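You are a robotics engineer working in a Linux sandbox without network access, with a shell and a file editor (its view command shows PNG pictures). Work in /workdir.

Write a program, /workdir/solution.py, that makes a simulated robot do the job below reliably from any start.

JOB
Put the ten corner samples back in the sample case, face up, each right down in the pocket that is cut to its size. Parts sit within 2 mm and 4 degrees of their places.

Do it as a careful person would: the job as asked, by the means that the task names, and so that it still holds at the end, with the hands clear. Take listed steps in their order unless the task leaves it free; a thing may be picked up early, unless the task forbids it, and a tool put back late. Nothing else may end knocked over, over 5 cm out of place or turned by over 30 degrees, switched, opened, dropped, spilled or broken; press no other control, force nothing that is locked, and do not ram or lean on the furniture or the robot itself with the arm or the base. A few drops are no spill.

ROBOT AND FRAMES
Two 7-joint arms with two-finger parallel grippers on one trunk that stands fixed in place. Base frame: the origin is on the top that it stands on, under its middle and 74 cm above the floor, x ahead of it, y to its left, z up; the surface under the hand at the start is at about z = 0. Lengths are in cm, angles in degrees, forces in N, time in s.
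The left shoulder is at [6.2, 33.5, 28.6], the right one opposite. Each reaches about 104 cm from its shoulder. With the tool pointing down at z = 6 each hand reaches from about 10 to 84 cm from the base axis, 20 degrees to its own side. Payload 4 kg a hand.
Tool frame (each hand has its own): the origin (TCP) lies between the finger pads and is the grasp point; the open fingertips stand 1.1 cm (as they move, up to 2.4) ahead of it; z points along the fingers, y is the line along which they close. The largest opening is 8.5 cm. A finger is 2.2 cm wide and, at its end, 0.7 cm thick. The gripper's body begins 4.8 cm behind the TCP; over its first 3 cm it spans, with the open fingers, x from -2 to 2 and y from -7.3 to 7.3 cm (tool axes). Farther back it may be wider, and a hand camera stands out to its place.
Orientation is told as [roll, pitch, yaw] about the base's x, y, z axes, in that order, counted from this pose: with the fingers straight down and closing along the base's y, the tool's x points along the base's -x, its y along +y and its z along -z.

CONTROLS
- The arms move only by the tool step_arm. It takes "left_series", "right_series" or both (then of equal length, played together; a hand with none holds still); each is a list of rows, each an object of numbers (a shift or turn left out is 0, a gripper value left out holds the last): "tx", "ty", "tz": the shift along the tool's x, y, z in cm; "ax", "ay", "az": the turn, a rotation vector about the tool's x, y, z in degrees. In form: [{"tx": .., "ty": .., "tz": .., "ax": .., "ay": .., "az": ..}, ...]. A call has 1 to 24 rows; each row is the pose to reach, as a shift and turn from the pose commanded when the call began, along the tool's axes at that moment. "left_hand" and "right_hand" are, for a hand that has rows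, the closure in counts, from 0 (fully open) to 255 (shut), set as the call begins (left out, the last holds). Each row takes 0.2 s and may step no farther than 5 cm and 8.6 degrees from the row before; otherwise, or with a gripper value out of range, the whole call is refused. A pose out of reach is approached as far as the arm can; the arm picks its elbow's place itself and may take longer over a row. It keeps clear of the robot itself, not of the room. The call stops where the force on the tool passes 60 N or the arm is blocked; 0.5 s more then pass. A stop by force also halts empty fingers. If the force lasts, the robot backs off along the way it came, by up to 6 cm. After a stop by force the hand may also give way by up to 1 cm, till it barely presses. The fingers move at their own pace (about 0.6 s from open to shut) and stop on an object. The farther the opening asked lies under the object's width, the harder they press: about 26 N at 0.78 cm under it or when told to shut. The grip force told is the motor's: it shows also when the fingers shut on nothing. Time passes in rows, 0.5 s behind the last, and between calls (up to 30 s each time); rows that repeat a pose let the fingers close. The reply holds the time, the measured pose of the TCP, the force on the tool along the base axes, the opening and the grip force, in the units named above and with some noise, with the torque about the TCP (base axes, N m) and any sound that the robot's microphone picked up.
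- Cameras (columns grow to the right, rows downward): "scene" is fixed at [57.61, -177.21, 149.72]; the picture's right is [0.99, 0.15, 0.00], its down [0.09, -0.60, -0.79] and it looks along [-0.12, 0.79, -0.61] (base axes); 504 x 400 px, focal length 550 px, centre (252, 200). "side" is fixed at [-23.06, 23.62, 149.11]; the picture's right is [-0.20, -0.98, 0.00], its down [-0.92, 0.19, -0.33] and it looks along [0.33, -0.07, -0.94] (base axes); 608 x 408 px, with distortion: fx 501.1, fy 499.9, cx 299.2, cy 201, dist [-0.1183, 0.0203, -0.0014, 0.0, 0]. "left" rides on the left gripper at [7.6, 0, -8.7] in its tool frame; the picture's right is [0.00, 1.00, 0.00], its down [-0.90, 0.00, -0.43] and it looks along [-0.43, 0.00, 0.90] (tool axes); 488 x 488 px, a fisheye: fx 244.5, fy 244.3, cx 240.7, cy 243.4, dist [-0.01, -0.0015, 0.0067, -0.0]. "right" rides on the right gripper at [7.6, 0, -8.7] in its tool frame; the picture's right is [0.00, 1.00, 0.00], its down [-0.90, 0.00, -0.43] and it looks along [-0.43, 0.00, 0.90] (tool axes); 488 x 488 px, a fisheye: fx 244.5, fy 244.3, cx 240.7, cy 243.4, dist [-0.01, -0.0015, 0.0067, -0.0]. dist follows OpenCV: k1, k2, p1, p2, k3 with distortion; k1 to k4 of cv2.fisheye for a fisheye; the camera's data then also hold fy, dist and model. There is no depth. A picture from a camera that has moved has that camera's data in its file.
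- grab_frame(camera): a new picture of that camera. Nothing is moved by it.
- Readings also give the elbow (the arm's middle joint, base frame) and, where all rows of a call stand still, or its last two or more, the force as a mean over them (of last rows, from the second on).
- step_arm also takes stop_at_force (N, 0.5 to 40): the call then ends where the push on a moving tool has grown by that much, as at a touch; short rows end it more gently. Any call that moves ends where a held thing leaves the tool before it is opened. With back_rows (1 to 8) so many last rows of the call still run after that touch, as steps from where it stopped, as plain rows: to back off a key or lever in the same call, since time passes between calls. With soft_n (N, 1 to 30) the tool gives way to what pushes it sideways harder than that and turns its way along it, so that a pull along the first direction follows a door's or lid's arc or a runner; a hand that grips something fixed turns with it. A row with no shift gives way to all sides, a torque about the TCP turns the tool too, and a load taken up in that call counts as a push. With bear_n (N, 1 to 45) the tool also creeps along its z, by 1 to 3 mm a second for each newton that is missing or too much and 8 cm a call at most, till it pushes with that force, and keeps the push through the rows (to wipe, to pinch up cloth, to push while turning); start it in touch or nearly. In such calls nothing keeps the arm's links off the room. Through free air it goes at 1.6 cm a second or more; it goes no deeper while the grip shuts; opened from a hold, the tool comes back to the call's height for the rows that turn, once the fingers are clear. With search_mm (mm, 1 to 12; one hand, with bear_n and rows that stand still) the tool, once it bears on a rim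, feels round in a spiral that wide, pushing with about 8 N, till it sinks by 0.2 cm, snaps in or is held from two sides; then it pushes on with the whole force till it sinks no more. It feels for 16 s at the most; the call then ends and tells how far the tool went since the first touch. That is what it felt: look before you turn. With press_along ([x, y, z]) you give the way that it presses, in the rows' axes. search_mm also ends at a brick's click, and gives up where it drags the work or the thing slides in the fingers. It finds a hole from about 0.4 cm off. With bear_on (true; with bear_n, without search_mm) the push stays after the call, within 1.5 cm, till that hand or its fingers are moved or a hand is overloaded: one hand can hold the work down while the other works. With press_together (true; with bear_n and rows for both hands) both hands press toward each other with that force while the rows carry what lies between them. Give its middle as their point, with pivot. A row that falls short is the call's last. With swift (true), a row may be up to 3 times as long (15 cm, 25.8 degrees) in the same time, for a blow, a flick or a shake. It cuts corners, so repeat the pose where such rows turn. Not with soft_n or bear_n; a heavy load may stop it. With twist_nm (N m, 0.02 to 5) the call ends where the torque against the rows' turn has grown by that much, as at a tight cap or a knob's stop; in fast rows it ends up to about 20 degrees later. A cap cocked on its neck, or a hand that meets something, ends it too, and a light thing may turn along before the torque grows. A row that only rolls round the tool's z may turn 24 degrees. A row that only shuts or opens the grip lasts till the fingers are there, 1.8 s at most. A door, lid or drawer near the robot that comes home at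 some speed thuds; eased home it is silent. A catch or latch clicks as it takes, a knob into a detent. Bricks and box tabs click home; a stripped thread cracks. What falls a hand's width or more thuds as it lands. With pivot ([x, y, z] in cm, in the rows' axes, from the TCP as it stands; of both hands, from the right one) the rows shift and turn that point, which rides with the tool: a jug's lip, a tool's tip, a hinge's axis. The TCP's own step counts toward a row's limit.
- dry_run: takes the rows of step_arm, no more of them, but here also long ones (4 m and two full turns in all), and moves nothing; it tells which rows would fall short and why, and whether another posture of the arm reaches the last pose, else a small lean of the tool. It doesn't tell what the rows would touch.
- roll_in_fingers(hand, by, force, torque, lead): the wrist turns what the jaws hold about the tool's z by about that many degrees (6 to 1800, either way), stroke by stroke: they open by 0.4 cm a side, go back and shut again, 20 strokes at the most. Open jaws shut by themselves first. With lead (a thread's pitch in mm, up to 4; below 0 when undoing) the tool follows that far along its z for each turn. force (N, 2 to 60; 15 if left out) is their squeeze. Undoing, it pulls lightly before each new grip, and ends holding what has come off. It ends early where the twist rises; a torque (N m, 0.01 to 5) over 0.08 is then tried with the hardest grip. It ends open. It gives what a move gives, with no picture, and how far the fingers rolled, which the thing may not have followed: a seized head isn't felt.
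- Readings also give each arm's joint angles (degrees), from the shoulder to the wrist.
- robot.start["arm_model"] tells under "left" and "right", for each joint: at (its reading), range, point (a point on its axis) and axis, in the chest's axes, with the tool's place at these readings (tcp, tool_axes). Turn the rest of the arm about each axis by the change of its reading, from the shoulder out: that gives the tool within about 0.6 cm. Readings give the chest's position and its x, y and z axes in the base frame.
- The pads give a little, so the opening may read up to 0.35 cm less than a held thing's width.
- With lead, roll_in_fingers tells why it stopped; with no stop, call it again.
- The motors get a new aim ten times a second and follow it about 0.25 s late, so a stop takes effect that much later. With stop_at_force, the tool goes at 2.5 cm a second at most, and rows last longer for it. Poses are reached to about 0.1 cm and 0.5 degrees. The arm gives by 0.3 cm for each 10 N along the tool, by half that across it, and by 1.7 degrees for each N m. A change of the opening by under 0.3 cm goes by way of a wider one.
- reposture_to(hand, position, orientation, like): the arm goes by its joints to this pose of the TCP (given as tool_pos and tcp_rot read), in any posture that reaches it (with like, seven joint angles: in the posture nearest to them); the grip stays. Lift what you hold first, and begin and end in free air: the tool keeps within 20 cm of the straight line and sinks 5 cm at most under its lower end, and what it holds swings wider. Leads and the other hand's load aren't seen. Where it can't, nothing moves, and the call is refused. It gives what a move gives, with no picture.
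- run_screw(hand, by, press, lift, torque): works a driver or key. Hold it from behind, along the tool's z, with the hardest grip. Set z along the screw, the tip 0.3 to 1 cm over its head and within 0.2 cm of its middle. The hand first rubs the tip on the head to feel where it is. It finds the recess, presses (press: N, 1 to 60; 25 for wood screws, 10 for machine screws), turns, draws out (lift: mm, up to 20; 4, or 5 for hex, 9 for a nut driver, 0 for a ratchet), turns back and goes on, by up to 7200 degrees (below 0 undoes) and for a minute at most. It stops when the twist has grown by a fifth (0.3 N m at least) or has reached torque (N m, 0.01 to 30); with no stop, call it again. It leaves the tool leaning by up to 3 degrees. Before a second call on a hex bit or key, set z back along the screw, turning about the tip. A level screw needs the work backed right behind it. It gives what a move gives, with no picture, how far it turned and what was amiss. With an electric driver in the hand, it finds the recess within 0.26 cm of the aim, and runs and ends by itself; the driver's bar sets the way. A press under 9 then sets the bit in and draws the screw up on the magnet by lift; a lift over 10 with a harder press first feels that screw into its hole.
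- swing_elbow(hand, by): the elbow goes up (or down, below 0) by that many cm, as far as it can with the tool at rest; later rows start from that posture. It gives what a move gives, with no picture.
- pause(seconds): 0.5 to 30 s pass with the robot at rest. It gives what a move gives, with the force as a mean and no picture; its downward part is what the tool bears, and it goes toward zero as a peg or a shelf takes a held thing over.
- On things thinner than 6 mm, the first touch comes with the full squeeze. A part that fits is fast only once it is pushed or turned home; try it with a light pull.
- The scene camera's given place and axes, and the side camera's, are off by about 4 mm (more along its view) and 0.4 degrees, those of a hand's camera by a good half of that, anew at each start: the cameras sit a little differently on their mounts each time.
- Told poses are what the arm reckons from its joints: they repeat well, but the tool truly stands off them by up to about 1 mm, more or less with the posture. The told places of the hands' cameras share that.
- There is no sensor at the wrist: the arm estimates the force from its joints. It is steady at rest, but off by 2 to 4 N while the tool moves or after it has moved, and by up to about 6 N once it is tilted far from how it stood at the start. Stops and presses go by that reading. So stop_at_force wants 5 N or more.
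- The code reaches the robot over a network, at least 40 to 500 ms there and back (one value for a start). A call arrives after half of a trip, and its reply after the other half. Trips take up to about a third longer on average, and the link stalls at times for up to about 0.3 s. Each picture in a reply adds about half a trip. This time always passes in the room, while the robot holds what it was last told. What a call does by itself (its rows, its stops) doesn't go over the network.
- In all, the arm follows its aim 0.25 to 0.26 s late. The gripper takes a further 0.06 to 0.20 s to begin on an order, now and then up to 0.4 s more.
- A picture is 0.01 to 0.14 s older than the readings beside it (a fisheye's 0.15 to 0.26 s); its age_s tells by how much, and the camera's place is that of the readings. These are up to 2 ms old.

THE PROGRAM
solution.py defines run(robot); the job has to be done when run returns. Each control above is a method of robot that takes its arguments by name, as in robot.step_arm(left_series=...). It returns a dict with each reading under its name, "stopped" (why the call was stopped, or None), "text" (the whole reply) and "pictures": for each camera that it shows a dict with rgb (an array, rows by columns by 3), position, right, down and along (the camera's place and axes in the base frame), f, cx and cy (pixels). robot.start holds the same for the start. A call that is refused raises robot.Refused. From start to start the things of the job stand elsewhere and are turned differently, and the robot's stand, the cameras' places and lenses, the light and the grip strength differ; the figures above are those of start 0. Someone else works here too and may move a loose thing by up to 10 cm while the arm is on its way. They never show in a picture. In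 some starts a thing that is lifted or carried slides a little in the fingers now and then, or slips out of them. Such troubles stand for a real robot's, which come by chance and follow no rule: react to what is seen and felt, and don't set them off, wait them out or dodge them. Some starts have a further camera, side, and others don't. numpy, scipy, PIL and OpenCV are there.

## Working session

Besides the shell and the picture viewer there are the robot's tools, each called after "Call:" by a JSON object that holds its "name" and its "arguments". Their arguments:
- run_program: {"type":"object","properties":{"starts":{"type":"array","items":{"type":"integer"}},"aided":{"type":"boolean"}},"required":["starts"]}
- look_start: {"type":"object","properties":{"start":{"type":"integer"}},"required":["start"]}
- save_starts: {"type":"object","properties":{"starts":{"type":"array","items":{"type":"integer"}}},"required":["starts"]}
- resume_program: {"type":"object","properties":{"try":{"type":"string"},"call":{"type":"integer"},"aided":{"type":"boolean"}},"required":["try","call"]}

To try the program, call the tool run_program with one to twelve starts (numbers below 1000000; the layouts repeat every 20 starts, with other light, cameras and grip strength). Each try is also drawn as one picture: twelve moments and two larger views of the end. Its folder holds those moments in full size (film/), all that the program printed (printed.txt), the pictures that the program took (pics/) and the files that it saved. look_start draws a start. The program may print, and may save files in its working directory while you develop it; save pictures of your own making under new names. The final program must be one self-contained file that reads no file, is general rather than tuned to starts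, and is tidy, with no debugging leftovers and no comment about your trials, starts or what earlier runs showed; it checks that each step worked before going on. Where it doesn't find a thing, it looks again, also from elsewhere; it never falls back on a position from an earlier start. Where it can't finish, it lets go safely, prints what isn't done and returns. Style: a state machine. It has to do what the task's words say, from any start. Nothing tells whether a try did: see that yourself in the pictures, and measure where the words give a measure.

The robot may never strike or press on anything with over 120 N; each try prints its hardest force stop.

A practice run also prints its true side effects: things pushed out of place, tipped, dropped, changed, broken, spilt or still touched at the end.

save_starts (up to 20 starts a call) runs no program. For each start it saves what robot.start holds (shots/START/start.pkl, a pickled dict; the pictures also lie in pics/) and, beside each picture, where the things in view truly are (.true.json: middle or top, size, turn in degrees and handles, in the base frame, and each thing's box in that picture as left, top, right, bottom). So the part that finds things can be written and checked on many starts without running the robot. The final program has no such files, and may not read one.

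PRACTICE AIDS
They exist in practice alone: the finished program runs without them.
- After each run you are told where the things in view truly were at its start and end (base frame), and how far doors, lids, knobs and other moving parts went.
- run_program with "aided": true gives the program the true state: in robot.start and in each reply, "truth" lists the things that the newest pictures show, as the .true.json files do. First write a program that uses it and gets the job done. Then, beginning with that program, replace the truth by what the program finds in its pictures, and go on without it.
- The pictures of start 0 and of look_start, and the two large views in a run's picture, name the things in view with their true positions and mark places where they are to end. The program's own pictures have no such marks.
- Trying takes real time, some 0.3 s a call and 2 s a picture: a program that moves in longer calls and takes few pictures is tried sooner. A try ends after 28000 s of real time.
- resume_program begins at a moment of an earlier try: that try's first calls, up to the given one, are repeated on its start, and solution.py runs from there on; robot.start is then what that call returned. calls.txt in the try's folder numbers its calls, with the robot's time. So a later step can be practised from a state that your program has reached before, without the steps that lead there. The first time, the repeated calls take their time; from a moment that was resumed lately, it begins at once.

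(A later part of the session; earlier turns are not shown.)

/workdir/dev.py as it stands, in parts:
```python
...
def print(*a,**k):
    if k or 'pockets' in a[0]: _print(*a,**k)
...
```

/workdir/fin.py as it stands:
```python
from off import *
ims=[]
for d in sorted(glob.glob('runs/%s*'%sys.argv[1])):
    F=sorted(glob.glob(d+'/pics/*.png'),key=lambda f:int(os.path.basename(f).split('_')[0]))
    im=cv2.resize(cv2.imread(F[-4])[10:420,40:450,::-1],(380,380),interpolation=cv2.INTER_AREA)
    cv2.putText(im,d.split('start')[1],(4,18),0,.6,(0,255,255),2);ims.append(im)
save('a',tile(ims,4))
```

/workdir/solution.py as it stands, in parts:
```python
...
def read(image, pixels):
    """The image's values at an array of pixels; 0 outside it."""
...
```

Call:
{"name": "run_program", "arguments": {"starts": [73120,58241,90464,31785,66007,42868,17350,84912,25573,99137]}}

```text
start 73120: the program ran to its end; ended at 1371 s after 979 calls; force stops 0; side effects: none; picture: runs/020_start73120/film.png
truly, at the start (base frame, cm): gilt corner sample middle [29.3, -21.5, 2.0], turned 45.0 degrees; walnut corner sample middle [43.5, 28.7, 1.9], turned -71.0 degrees; black corner sample middle [35.2, 44.1, 2.0], turned 82.0 degrees; oak corner sample middle [38.5, -35.0, 1.8], turned -45.0 degrees; silver corner sample middle [21.0, 53.1, 0.9], turned 19.0 degrees; red corner sample middle [29.3, 25.7, 1.9], turned -135.0 degrees; white corner sample middle [44.8, -21.6, 1.8], turned 73.0 degrees; blue corner sample middle [50.4, -36.6, 1.8], turned -79.0 degrees; green corner sample middle [48.9, 46.0, 2.0], turned 3.0 degrees; cherry corner sample middle [7.2, -18.8, 1.1], turned 170.0 degrees; sample case middle [37.5, 2.0, 1.8], turned -90.0 degrees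; cream work board middle [37.5, 2.0, 0.5], turned -90.0 degrees; sample case leaflet middle [65.1, 2.6, 13.3], turned -91.0 degrees
truly, at the end (base frame, cm): gilt corner sample middle [43.1, 11.0, 3.0], turned -135.0 degrees; walnut corner sample middle [43.1, 4.6, 2.9], turned -135.0 degrees; black corner sample middle [43.1, -1.2, 3.0], turned -135.0 degrees; oak corner sample middle [43.1, -6.6, 2.8], turned -135.0 degrees; silver corner sample middle [43.2, -11.5, 2.8], turned -135.0 degrees; red corner sample middle [30.7, 12.1, 2.9], turned -135.0 degrees; white corner sample middle [30.7, 6.1, 2.8], turned -135.0 degrees; blue corner sample middle [30.7, 0.5, 2.8], turned -135.0 degrees; green corner sample middle [30.7, -4.7, 3.0], turned -136.0 degrees; cherry corner sample middle [30.7, -9.3, 3.0], turned -135.0 degrees
CARRY: the red sample's pocket is not to be seen
CARRY: the gilt sample was sliding out of the fingers
PICK: the oak sample has moved
MEASURE: the oak sample needs a closer look
All samples are in their pockets.

start 58241: the program ran to its end; ended at 1281 s after 1058 calls; force stops 0; side effects: none; picture: runs/020_start58241/film.png
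truly, at the start (base frame, cm): gilt corner sample middle [30.0, -31.4, 2.0], turned 178.0 degrees; walnut corner sample middle [42.5, 15.5, 1.9], turned -135.0 degrees; black corner sample middle [42.3, 28.6, 2.0], turned -77.0 degrees; oak corner sample middle [38.5, -45.0, 1.8], turned -45.0 degrees; silver corner sample middle [25.3, 32.6, 1.8], turned -65.0 degrees; red corner sample middle [29.3, 15.7, 1.9], turned -135.0 degrees; white corner sample middle [49.6, -32.9, 1.8], turned -98.0 degrees; blue corner sample middle [53.1, -43.4, 1.8], turned 30.0 degrees; green corner sample middle [60.3, 21.8, 1.1], turned 165.0 degrees; cherry corner sample middle [20.9, -45.0, 2.0], turned 2.0 degrees; sample case middle [37.5, -8.0, 1.8], turned -90.0 degrees; sample case leaflet middle [64.5, -8.0, 13.3], turned -90.0 degrees; cream work board middle [37.5, -8.0, 0.5], turned -90.0 degrees
truly, at the end (base frame, cm): gilt corner sample middle [43.1, 1.0, 3.0], turned -135.0 degrees; walnut corner sample middle [43.1, -5.3, 2.9], turned -135.0 degrees; black corner sample middle [43.1, -11.2, 3.0], turned -135.0 degrees; oak corner sample middle [43.0, -16.6, 2.8], turned -135.0 degrees; silver corner sample middle [43.1, -21.5, 2.8], turned -135.0 degrees; red corner sample middle [30.7, 2.1, 2.9], turned -135.0 degrees; white corner sample middle [30.7, -3.9, 2.8], turned -135.0 degrees; blue corner sample middle [30.7, -9.5, 2.8], turned -135.0 degrees; green corner sample middle [30.7, -14.6, 3.0], turned -134.0 degrees; cherry corner sample middle [30.7, -19.2, 3.0], turned -135.0 degrees; sketchbook middle [27.0, 83.0, 14.7], turned -2.0 degrees; sample case middle [37.5, -8.0, 1.8], turned -90.0 degrees; cream work board middle [37.5, -8.0, 0.5], turned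 -90.0 degrees
CARRY: the white sample has slipped
CARRY: the white sample has slipped
INSERT: the cherry sample does not go into its pocket
All samples are in their pockets.

start 90464: the program ran to its end; ended at 1845 s after 1148 calls; force stops 0; side effects: none; picture: runs/020_start90464/film.png
truly, at the start (base frame, cm): gilt corner sample middle [29.3, -31.5, 2.0], turned 45.0 degrees; walnut corner sample middle [42.5, 15.5, 1.9], turned -135.0 degrees; black corner sample middle [41.5, 29.7, 2.0], turned -101.0 degrees; oak corner sample middle [38.5, -45.0, 1.8], turned -45.0 degrees; silver corner sample middle [23.9, 38.7, 1.3], turned 32.0 degrees; red corner sample middle [29.3, 15.7, 1.9], turned -135.0 degrees; white corner sample middle [42.6, -33.0, 1.8], turned 3.0 degrees; blue corner sample middle [51.5, -50.6, 1.8], turned -63.0 degrees; green corner sample middle [53.8, 28.2, 2.0], turned -72.0 degrees; cherry corner sample middle [19.7, -51.7, 1.8], turned -96.0 degrees; sample case leaflet middle [64.5, -8.0, 13.3], turned -90.0 degrees; sample case middle [37.5, -8.0, 1.8], turned -90.0 degrees; cream work board middle [37.5, -8.0, 0.5], turned -90.0 degrees
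truly, at the end (base frame, cm): gilt corner sample middle [43.1, 1.0, 3.0], turned -135.0 degrees; walnut corner sample middle [43.1, -5.4, 2.9], turned -135.0 degrees; black corner sample middle [43.1, -11.2, 3.0], turned -135.0 degrees; oak corner sample middle [43.1, -16.6, 2.8], turned -135.0 degrees; silver corner sample middle [43.1, -21.5, 2.8], turned -135.0 degrees; red corner sample middle [30.7, 2.1, 2.9], turned -135.0 degrees; white corner sample middle [30.7, -4.0, 2.8], turned -135.0 degrees; blue corner sample middle [30.7, -9.6, 2.8], turned -135.0 degrees; green corner sample middle [30.7, -14.7, 3.0], turned -135.0 degrees; cherry corner sample middle [30.7, -19.2, 3.0], turned -135.0 degrees; sketchbook middle [27.0, 83.0, 14.7], turned -2.0 degrees; sample case middle [37.5, -8.0, 1.8], turned -90.0 degrees; cream work board middle [37.5, -8.0, 0.5], turned -90.0 degrees
truly, parts that move: screw press platen slides from 0 (shut) to 60 (open) mm: 0 at the start, 0 to 0 on the way, 0 at the end
PICK: the white sample has moved
MEASURE: the white sample needs a closer look
CARRY: the walnut sample was sliding out of the fingers
MEASURE: the walnut sample is not where it seemed to be
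CARRY: the black sample was sliding out of the fingers
PICK: the silver sample has slipped
CARRY: the silver sample was sliding out of the fingers
All samples are in their pockets.

start 31785: the program ran to its end; ended at 1201 s after 924 calls; force stops 0; side effects: none; picture: runs/020_start31785/film.png
truly, at the start (base frame, cm): gilt corner sample middle [29.3, -31.5, 2.0], turned 45.0 degrees; walnut corner sample middle [52.5, 20.8, 1.6], turned 179.0 degrees; black corner sample middle [38.5, 29.0, 2.0], turned -45.0 degrees; oak corner sample middle [38.5, -45.0, 1.8], turned -45.0 degrees; silver corner sample middle [22.4, 28.9, 1.8], turned 165.0 degrees; red corner sample middle [32.2, 16.4, 1.9], turned -81.0 degrees; white corner sample middle [42.5, -31.7, 1.8], turned 45.0 degrees; blue corner sample middle [53.8, -37.5, 1.8], turned -7.0 degrees; green corner sample middle [55.1, 36.8, 2.0], turned 73.0 degrees; cherry corner sample middle [25.9, -53.1, 1.6], turned 18.0 degrees; sample case leaflet middle [64.5, -8.0, 13.3], turned -90.0 degrees; sample case middle [37.5, -8.0, 1.8], turned -90.0 degrees; cream work board middle [37.5, -8.0, 0.5], turned -90.0 degrees
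truly, at the end (base frame, cm): gilt corner sample middle [43.1, 1.0, 3.0], turned -135.0 degrees; walnut corner sample middle [43.1, -5.3, 2.9], turned -135.0 degrees; black corner sample middle [43.2, -11.2, 3.0], turned -135.0 degrees; oak corner sample middle [43.1, -16.6, 2.8], turned -135.0 degrees; silver corner sample middle [43.1, -21.5, 2.8], turned -135.0 degrees; red corner sample middle [30.7, 2.1, 2.9], turned -135.0 degrees; white corner sample middle [30.7, -3.9, 2.8], turned -135.0 degrees; blue corner sample middle [30.7, -9.5, 2.8], turned -135.0 degrees; green corner sample middle [30.7, -14.6, 3.0], turned -136.0 degrees; cherry corner sample middle [30.7, -19.2, 3.0], turned -135.0 degrees; sketchbook middle [27.0, 83.0, 14.7], turned -2.0 degrees; sample case middle [37.5, -8.0, 1.8], turned -90.0 degrees; cream work board middle [37.5, -8.0, 0.5], turned -90.0 degrees
truly, parts that move: screw press platen slides from 0 (shut) to 60 (open) mm: 0 at the start, 0 to 0 on the way, 0 at the end
PICK: the red sample has moved
MEASURE: the red sample needs a closer look
All samples are in their pockets.

start 66007: the program ran to its end; ended at 1189 s after 902 calls; force stops 0; side effects: none; picture: runs/020_start66007/film.png
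truly, at the start (base frame, cm): gilt corner sample middle [29.3, -31.5, 2.0], turned 45.0 degrees; walnut corner sample middle [46.6, 16.1, 1.9], turned -12.0 degrees; black corner sample middle [38.5, 29.0, 2.0], turned -45.0 degrees; oak corner sample middle [38.5, -45.0, 1.8], turned -45.0 degrees; silver corner sample middle [18.1, 28.3, 1.6], turned -114.0 degrees; red corner sample middle [29.3, 15.7, 1.9], turned -135.0 degrees; white corner sample middle [43.2, -32.3, 1.8], turned 180.0 degrees; blue corner sample middle [51.0, -42.6, 1.8], turned -139.0 degrees; green corner sample middle [49.5, 29.0, 2.0], turned -45.0 degrees; cherry corner sample middle [23.0, -55.3, 1.5], turned -168.0 degrees; sample case middle [37.5, -8.0, 1.8], turned -90.0 degrees; cream work board middle [37.5, -8.0, 0.5], turned -90.0 degrees; sample case leaflet middle [64.5, -8.0, 13.3], turned -90.0 degrees
truly, at the end (base frame, cm): gilt corner sample middle [43.1, 1.0, 3.0], turned -135.0 degrees; walnut corner sample middle [43.1, -5.4, 2.9], turned -135.0 degrees; black corner sample middle [43.1, -11.2, 3.0], turned -135.0 degrees; oak corner sample middle [43.1, -16.6, 2.8], turned -135.0 degrees; silver corner sample middle [43.1, -21.5, 2.8], turned -135.0 degrees; red corner sample middle [30.8, 2.1, 2.9], turned -135.0 degrees; white corner sample middle [30.7, -3.9, 2.8], turned -135.0 degrees; blue corner sample middle [30.7, -9.6, 2.8], turned -135.0 degrees; green corner sample middle [30.7, -14.7, 3.0], turned -136.0 degrees; cherry corner sample middle [30.7, -19.2, 3.0], turned -135.0 degrees; sketchbook middle [27.0, 83.0, 14.7], turned -2.0 degrees; sample case middle [37.5, -8.0, 1.8], turned -90.0 degrees; cream work board middle [37.5, -8.0, 0.5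], turned -90.0 degrees
truly, parts that move: screw press platen slides from 0 (shut) to 60 (open) mm: 0 at the start, 0 to 0 on the way, 0 at the end
PICK: the gilt sample has moved
MEASURE: the gilt sample needs a closer look
CARRY: the white sample was sliding out of the fingers
MEASURE: the silver sample needs a closer look
All samples are in their pockets.

start 42868: the program ran to its end; ended at 1210 s after 966 calls; force stops 0; side effects: none; picture: runs/020_start42868/film.png
truly, at the start (base frame, cm): gilt corner sample middle [29.3, -26.5, 2.0], turned 45.0 degrees; walnut corner sample middle [42.5, 20.5, 1.9], turned -135.0 degrees; black corner sample middle [38.5, 34.0, 2.0], turned -45.0 degrees; oak corner sample middle [38.5, -40.0, 1.8], turned -45.0 degrees; silver corner sample middle [23.3, 39.8, 1.9], turned -48.0 degrees; red corner sample middle [23.4, 25.8, 1.9], turned -116.0 degrees; white corner sample middle [42.5, -26.7, 1.8], turned 45.0 degrees; blue corner sample middle [49.5, -40.0, 1.8], turned -45.0 degrees; green corner sample middle [54.0, 37.7, 2.0], turned -81.0 degrees; cherry corner sample middle [23.4, -42.9, 2.0], turned 65.0 degrees; sample case middle [37.5, -3.0, 1.8], turned -90.0 degrees; cream work board middle [37.5, -3.0, 0.5], turned -90.0 degrees; sample case leaflet middle [64.5, -3.0, 13.3], turned -90.0 degrees
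truly, at the end (base frame, cm): gilt corner sample middle [43.0, 6.0, 3.0], turned -135.0 degrees; walnut corner sample middle [43.1, -0.4, 2.9], turned -136.0 degrees; black corner sample middle [43.1, -6.3, 3.0], turned -135.0 degrees; oak corner sample middle [43.1, -11.6, 2.8], turned -135.0 degrees; silver corner sample middle [43.1, -16.6, 2.8], turned -135.0 degrees; red corner sample middle [30.8, 7.1, 2.9], turned -135.0 degrees; white corner sample middle [30.7, 1.0, 2.8], turned -134.0 degrees; blue corner sample middle [30.7, -4.5, 2.8], turned -135.0 degrees; green corner sample middle [30.7, -9.7, 3.0], turned -135.0 degrees; cherry corner sample middle [30.7, -14.3, 3.0], turned -135.0 degrees; sketchbook middle [27.0, 88.0, 14.7], turned -2.0 degrees
truly, parts that move: screw press platen slides from 0 (shut) to 60 (open) mm: 0 at the start, 0 to 0 on the way, 0 at the end
CHECK: the silver sample is not right down in its pocket
All samples are in their pockets.

start 17350: the program ran to its end; ended at 1062 s after 906 calls; force stops 0; side effects: none; picture: runs/020_start17350/film.png
truly, at the start (base frame, cm): gilt corner sample middle [29.3, -31.5, 2.0], turned 45.0 degrees; walnut corner sample middle [42.5, 15.5, 1.9], turned -135.0 degrees; black corner sample middle [38.5, 29.0, 2.0], turned -45.0 degrees; oak corner sample middle [29.9, -50.0, 1.8], turned -178.0 degrees; silver corner sample middle [21.6, 34.9, 1.4], turned 142.0 degrees; red corner sample middle [26.9, 15.7, 1.9], turned -148.0 degrees; white corner sample middle [42.5, -31.7, 1.8], turned 45.0 degrees; blue corner sample middle [49.5, -45.0, 1.8], turned -45.0 degrees; green corner sample middle [56.5, 26.2, 1.7], turned 39.0 degrees; cherry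 corner sample middle [18.1, -42.8, 1.5], turned 0.0 degrees; sample case middle [37.5, -8.0, 1.8], turned -90.0 degrees; sample case leaflet middle [64.5, -8.0, 13.3], turned -90.0 degrees; cream work board middle [37.5, -8.0, 0.5], turned -90.0 degrees
truly, at the end (base frame, cm): gilt corner sample middle [43.1, 1.0, 3.0], turned -135.0 degrees; walnut corner sample middle [43.1, -5.3, 2.9], turned -135.0 degrees; black corner sample middle [43.1, -11.3, 3.0], turned -135.0 degrees; oak corner sample middle [43.1, -16.6, 2.8], turned -135.0 degrees; silver corner sample middle [43.1, -21.5, 2.8], turned -135.0 degrees; red corner sample middle [30.7, 2.1, 2.9], turned -135.0 degrees; white corner sample middle [30.7, -3.9, 2.8], turned -135.0 degrees; blue corner sample middle [30.7, -9.5, 2.8], turned -135.0 degrees; green corner sample middle [30.7, -14.6, 3.0], turned -135.0 degrees; cherry corner sample middle [30.7, -19.2, 3.0], turned -136.0 degrees; sketchbook middle [27.0, 83.0, 14.7], turned -2.0 degrees; sample case middle [37.5, -8.0, 1.8], turned -90.0 degrees; cream work board middle [37.5, -8.0, 0.5], turned -90.0 degrees
truly, parts that move: screw press platen slides from 0 (shut) to 60 (open) mm: 0 at the start, 0 to 0 on the way, 0 at the end
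All samples are in their pockets.

start 84912: the program ran to its end; ended at 1226 s after 927 calls; force stops 0; side effects: none; picture: runs/020_start84912/film.png
truly, at the start (base frame, cm): gilt corner sample middle [29.3, -31.5, 2.0], turned 45.0 degrees; walnut corner sample middle [42.5, 15.5, 1.9], turned -135.0 degrees; black corner sample middle [38.5, 29.0, 2.0], turned -45.0 degrees; oak corner sample middle [39.0, -43.8, 1.8], turned 91.0 degrees; silver corner sample middle [25.7, 31.7, 1.8], turned -99.0 degrees; red corner sample middle [29.3, 15.7, 1.9], turned -135.0 degrees; white corner sample middle [45.1, -32.8, 1.8], turned 106.0 degrees; blue corner sample middle [50.8, -53.9, 1.4], turned -159.0 degrees; green corner sample middle [55.4, 32.1, 1.8], turned -142.0 degrees; cherry corner sample middle [23.1, -54.2, 1.6], turned -77.0 degrees; sample case middle [37.5, -8.0, 1.8], turned -90.0 degrees; cream work board middle [37.5, -8.0, 0.5], turned -90.0 degrees; sample case leaflet middle [64.5, -8.0, 13.3], turned -90.0 degrees
truly, at the end (base frame, cm): gilt corner sample middle [43.1, 1.0, 3.0], turned -135.0 degrees; walnut corner sample middle [43.1, -5.4, 2.9], turned -135.0 degrees; black corner sample middle [43.2, -11.2, 3.0], turned -135.0 degrees; oak corner sample middle [43.1, -16.6, 2.8], turned -135.0 degrees; silver corner sample middle [43.1, -21.6, 2.8], turned -135.0 degrees; red corner sample middle [30.8, 2.1, 2.9], turned -135.0 degrees; white corner sample middle [30.7, -3.9, 2.8], turned -135.0 degrees; blue corner sample middle [30.7, -9.6, 2.8], turned -135.0 degrees; green corner sample middle [30.7, -14.7, 3.0], turned -136.0 degrees; cherry corner sample middle [30.8, -19.2, 3.0], turned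 -135.0 degrees; sketchbook middle [27.0, 83.0, 14.7], turned -2.0 degrees; sample case middle [37.5, -8.0, 1.8], turned -90.0 degrees; cream work board middle [37.5, -8.0, 0.5], turned -90.0 degrees
truly, parts that move: screw press platen slides from 0 (shut) to 60 (open) mm: 0 at the start, 0 to 0 on the way, 0 at the end
PICK: the red sample has slipped
CARRY: the gilt sample has slipped
CARRY: the gilt sample was sliding out of the fingers
PICK: the walnut sample has moved
MEASURE: the walnut sample needs a closer look
PICK: the oak sample has slipped
CARRY: the cherry sample has slipped
All samples are in their pockets.

start 25573: the program ran to its end; ended at 1627 s after 972 calls; force stops 0; side effects: none; picture: runs/020_start25573/film.png
truly, at the start (base frame, cm): gilt corner sample middle [29.3, -31.5, 2.0], turned 45.0 degrees; walnut corner sample middle [42.5, 15.5, 1.9], turned -135.0 degrees; black corner sample middle [35.8, 33.9, 2.0], turned -34.0 degrees; oak corner sample middle [38.5, -45.0, 1.8], turned -45.0 degrees; silver corner sample middle [10.6, 15.8, 0.9], turned 49.0 degrees; red corner sample middle [28.2, 17.5, 1.9], turned 5.0 degrees; white corner sample middle [42.5, -31.7, 1.8], turned 45.0 degrees; blue corner sample middle [51.7, -48.4, 1.8], turned 39.0 degrees; green corner sample middle [49.5, 29.0, 2.0], turned -45.0 degrees; cherry corner sample middle [23.6, -49.2, 2.0], turned -152.0 degrees; sample case middle [37.5, -8.0, 1.8], turned -90.0 degrees; sample case leaflet middle [64.5, -8.0, 13.3], turned -90.0 degrees; cream work board middle [37.5, -8.0, 0.5], turned -90.0 degrees
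truly, at the end (base frame, cm): gilt corner sample middle [43.1, 1.0, 3.0], turned -135.0 degrees; walnut corner sample middle [43.1, -5.3, 2.9], turned -135.0 degrees; black corner sample middle [43.1, -11.2, 3.0], turned -135.0 degrees; oak corner sample middle [43.1, -16.6, 2.8], turned -135.0 degrees; silver corner sample middle [43.1, -21.4, 2.8], turned -135.0 degrees; red corner sample middle [30.7, 2.1, 2.9], turned -135.0 degrees; white corner sample middle [30.7, -4.0, 2.8], turned -135.0 degrees; blue corner sample middle [30.7, -9.5, 2.8], turned -136.0 degrees; green corner sample middle [30.7, -14.7, 3.0], turned -135.0 degrees; cherry corner sample middle [30.7, -19.3, 3.0], turned -135.0 degrees; sketchbook middle [27.0, 83.0, 14.7], turned -2.0 degrees; sample case middle [37.5, -8.0, 1.8], turned -90.0 degrees; cream work board middle [37.5, -8.0, 0.5], turned -90.0 degrees
truly, parts that move: screw press platen slides from 0 (shut) to 60 (open) mm: 0 at the start, 0 to 0 on the way, 0 at the end
CARRY: the silver sample was sliding out of the fingers
CARRY: the silver sample was sliding out of the fingers
All samples are in their pockets.

start 99137: the program ran to its end; ended at 1839 s after 1346 calls; force stops 0; side effects: none; picture: runs/020_start99137/film.png
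truly, at the start (base frame, cm): gilt corner sample middle [29.3, -36.5, 2.0], turned 45.0 degrees; walnut corner sample middle [48.1, 12.4, 1.9], turned -174.0 degrees; black corner sample middle [40.0, 32.0, 1.7], turned -12.0 degrees; oak corner sample middle [38.5, -50.0, 1.8], turned -45.0 degrees; silver corner sample middle [26.4, 27.2, 1.8], turned -59.0 degrees; red corner sample middle [27.5, 12.1, 1.9], turned 3.0 degrees; white corner sample middle [42.5, -36.7, 1.8], turned 45.0 degrees; blue corner sample middle [53.7, -53.3, 1.8], turned -5.0 degrees; green corner sample middle [56.2, 22.2, 1.6], turned 0.0 degrees; cherry corner sample middle [24.7, -59.1, 1.7], turned -68.0 degrees; sample case leaflet middle [64.5, -13.0, 13.3], turned -90.0 degrees; sample case middle [37.5, -13.0, 1.8], turned -90.0 degrees; cream work board middle [37.5, -13.0, 0.5], turned -90.0 degrees
truly, at the end (base frame, cm): gilt corner sample middle [43.1, -4.0, 3.0], turned -135.0 degrees; walnut corner sample middle [43.1, -10.3, 2.9], turned -135.0 degrees; black corner sample middle [43.1, -16.2, 3.0], turned -135.0 degrees; oak corner sample middle [43.1, -21.6, 2.8], turned -135.0 degrees; silver corner sample middle [43.1, -26.5, 2.8], turned -135.0 degrees; red corner sample middle [30.7, -2.8, 2.9], turned -135.0 degrees; white corner sample middle [30.7, -8.9, 2.8], turned -135.0 degrees; blue corner sample middle [30.7, -14.5, 2.8], turned -135.0 degrees; green corner sample middle [30.7, -19.6, 3.0], turned -135.0 degrees; cherry corner sample middle [30.7, -24.2, 3.0], turned -135.0 degrees; sketchbook middle [27.0, 78.0, 14.7], turned -2.0 degrees; sample case middle [37.5, -13.0, 1.8], turned -90.0 degrees; cream work board middle [37.5, -13.0, 0.5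], turned -90.0 degrees; screw press platen middle [57.0, 81.0, 23.4], slid to 0.0 (shut 0.0, open 6.0)
truly, parts that move: screw press platen slides from 0 (shut) to 60 (open) mm: 0 at the start, 0 to 0 on the way, 0 at the end
PICK: the red sample has slipped
CARRY: the red sample was sliding out of the fingers
PICK: the red sample has moved
CARRY: the red sample has slipped
CHECK: the black sample is not right down in its pocket
INSERT: the green sample does not go into its pocket
CARRY: the silver sample was sliding out of the fingers
CARRY: the silver sample was sliding out of the fingers
All samples are in their pockets.
```

```bash
cd /workdir && wc -l solution.py && python -c "import ast;ast.parse(open('solution.py').read());print('ok')" && grep -nE "open\(|truth|pickle|imwrite|\.save\(" solution.py; python fin.py 020; ls -la v/a.png; ls
```

```text
1508 solution.py
ok
-rw-r--r-- 1 agent agent 2238083 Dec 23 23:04 v/a.png
__pycache__
bench.py
callno.py
cam.py
col.py
collect.py
dev.py
devlib.py
ed.py
ends.py
exp1.py
exp2.py
fin.py
fitcase.py
geo.py
geo2.py
ins.py
lg.sh
mk.sh
off.py
pics
runs
shots
sm.py
solution.py
src
src_009
src_013
src_014
src_016
src_017
src_019
start0
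t1.py
t10.py
t11.py
t12.py
t13.py
t14.py
t15.py
t16.py
t17.py
t18.py
t19.py
t2.py
t20.py
t21.py
t22.py
t23.py
t24.py
t25.py
t3.py
t4.py
t5.py
t6.py
t7.py
t8.py
t9.py
v
```

View /workdir/v/a.png

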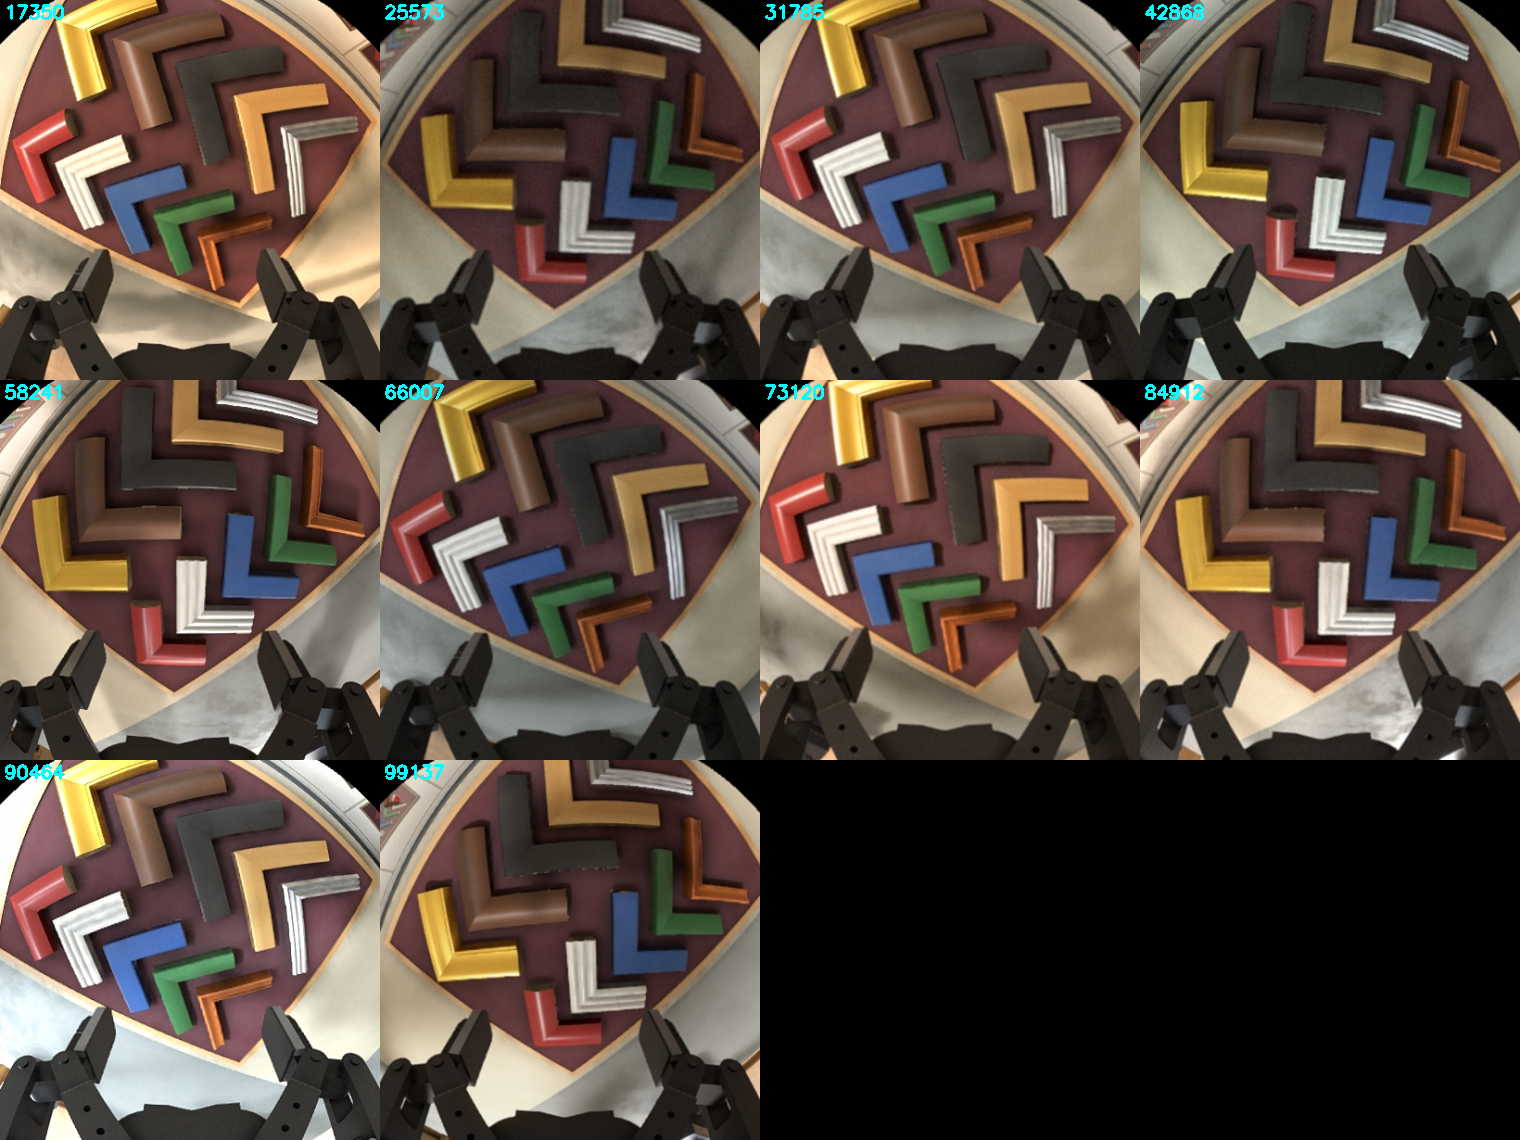

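```bash
cd /workdir && grep -nE "#|\"\"\"" solution.py | grep -iE "start [0-9]|trial|earlier run|debug|todo|try [0-9]|run [0-9]" ; head -40 solution.py; ls runs | tail -12
```

```text
"""Put the ten corner samples face up into their pockets in the sample case.

The hand cameras do all the seeing. Each is first calibrated on the case. Then, sample by
sample: find it, fit its pose from two sides, grip one leg, measure how it sits in the
fingers and where its pocket is, lower it in by touch, let go, and feel that it is right down.
At the end the whole case is looked over once more.

Lengths are in cm, angles in degrees, and poses are 4 x 4 matrices in the base frame.
"""
import itertools
from collections import Counter, namedtuple
from enum import Enum, auto

import cv2
import numpy as np
from numpy.linalg import inv, norm
from scipy.ndimage import gaussian_filter1d
from scipy.optimize import least_squares, linprog
from scipy.spatial.transform import Rotation

# ---------------------------------------------------------------------------- poses


def make_pose(position=(0, 0, 0), turn=(0, 0, 0)):
    """The pose with this position and this rotation vector."""
    pose = np.eye(4)
    pose[:3, :3] = Rotation.from_rotvec(turn, degrees=True).as_matrix()
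    pose[:3, 3] = position
    return pose


def level_pose(position, yaw):
    return make_pose(position, (0, 0, yaw))


def turn_of(pose):
    return Rotation.from_matrix(pose[:3, :3]).as_rotvec(degrees=True)


def yaw_of(pose):
019_start2039
019_start479
020_start17350
020_start25573
020_start31785
020_start42868
020_start58241
020_start66007
020_start73120
020_start84912
020_start90464
020_start99137
```

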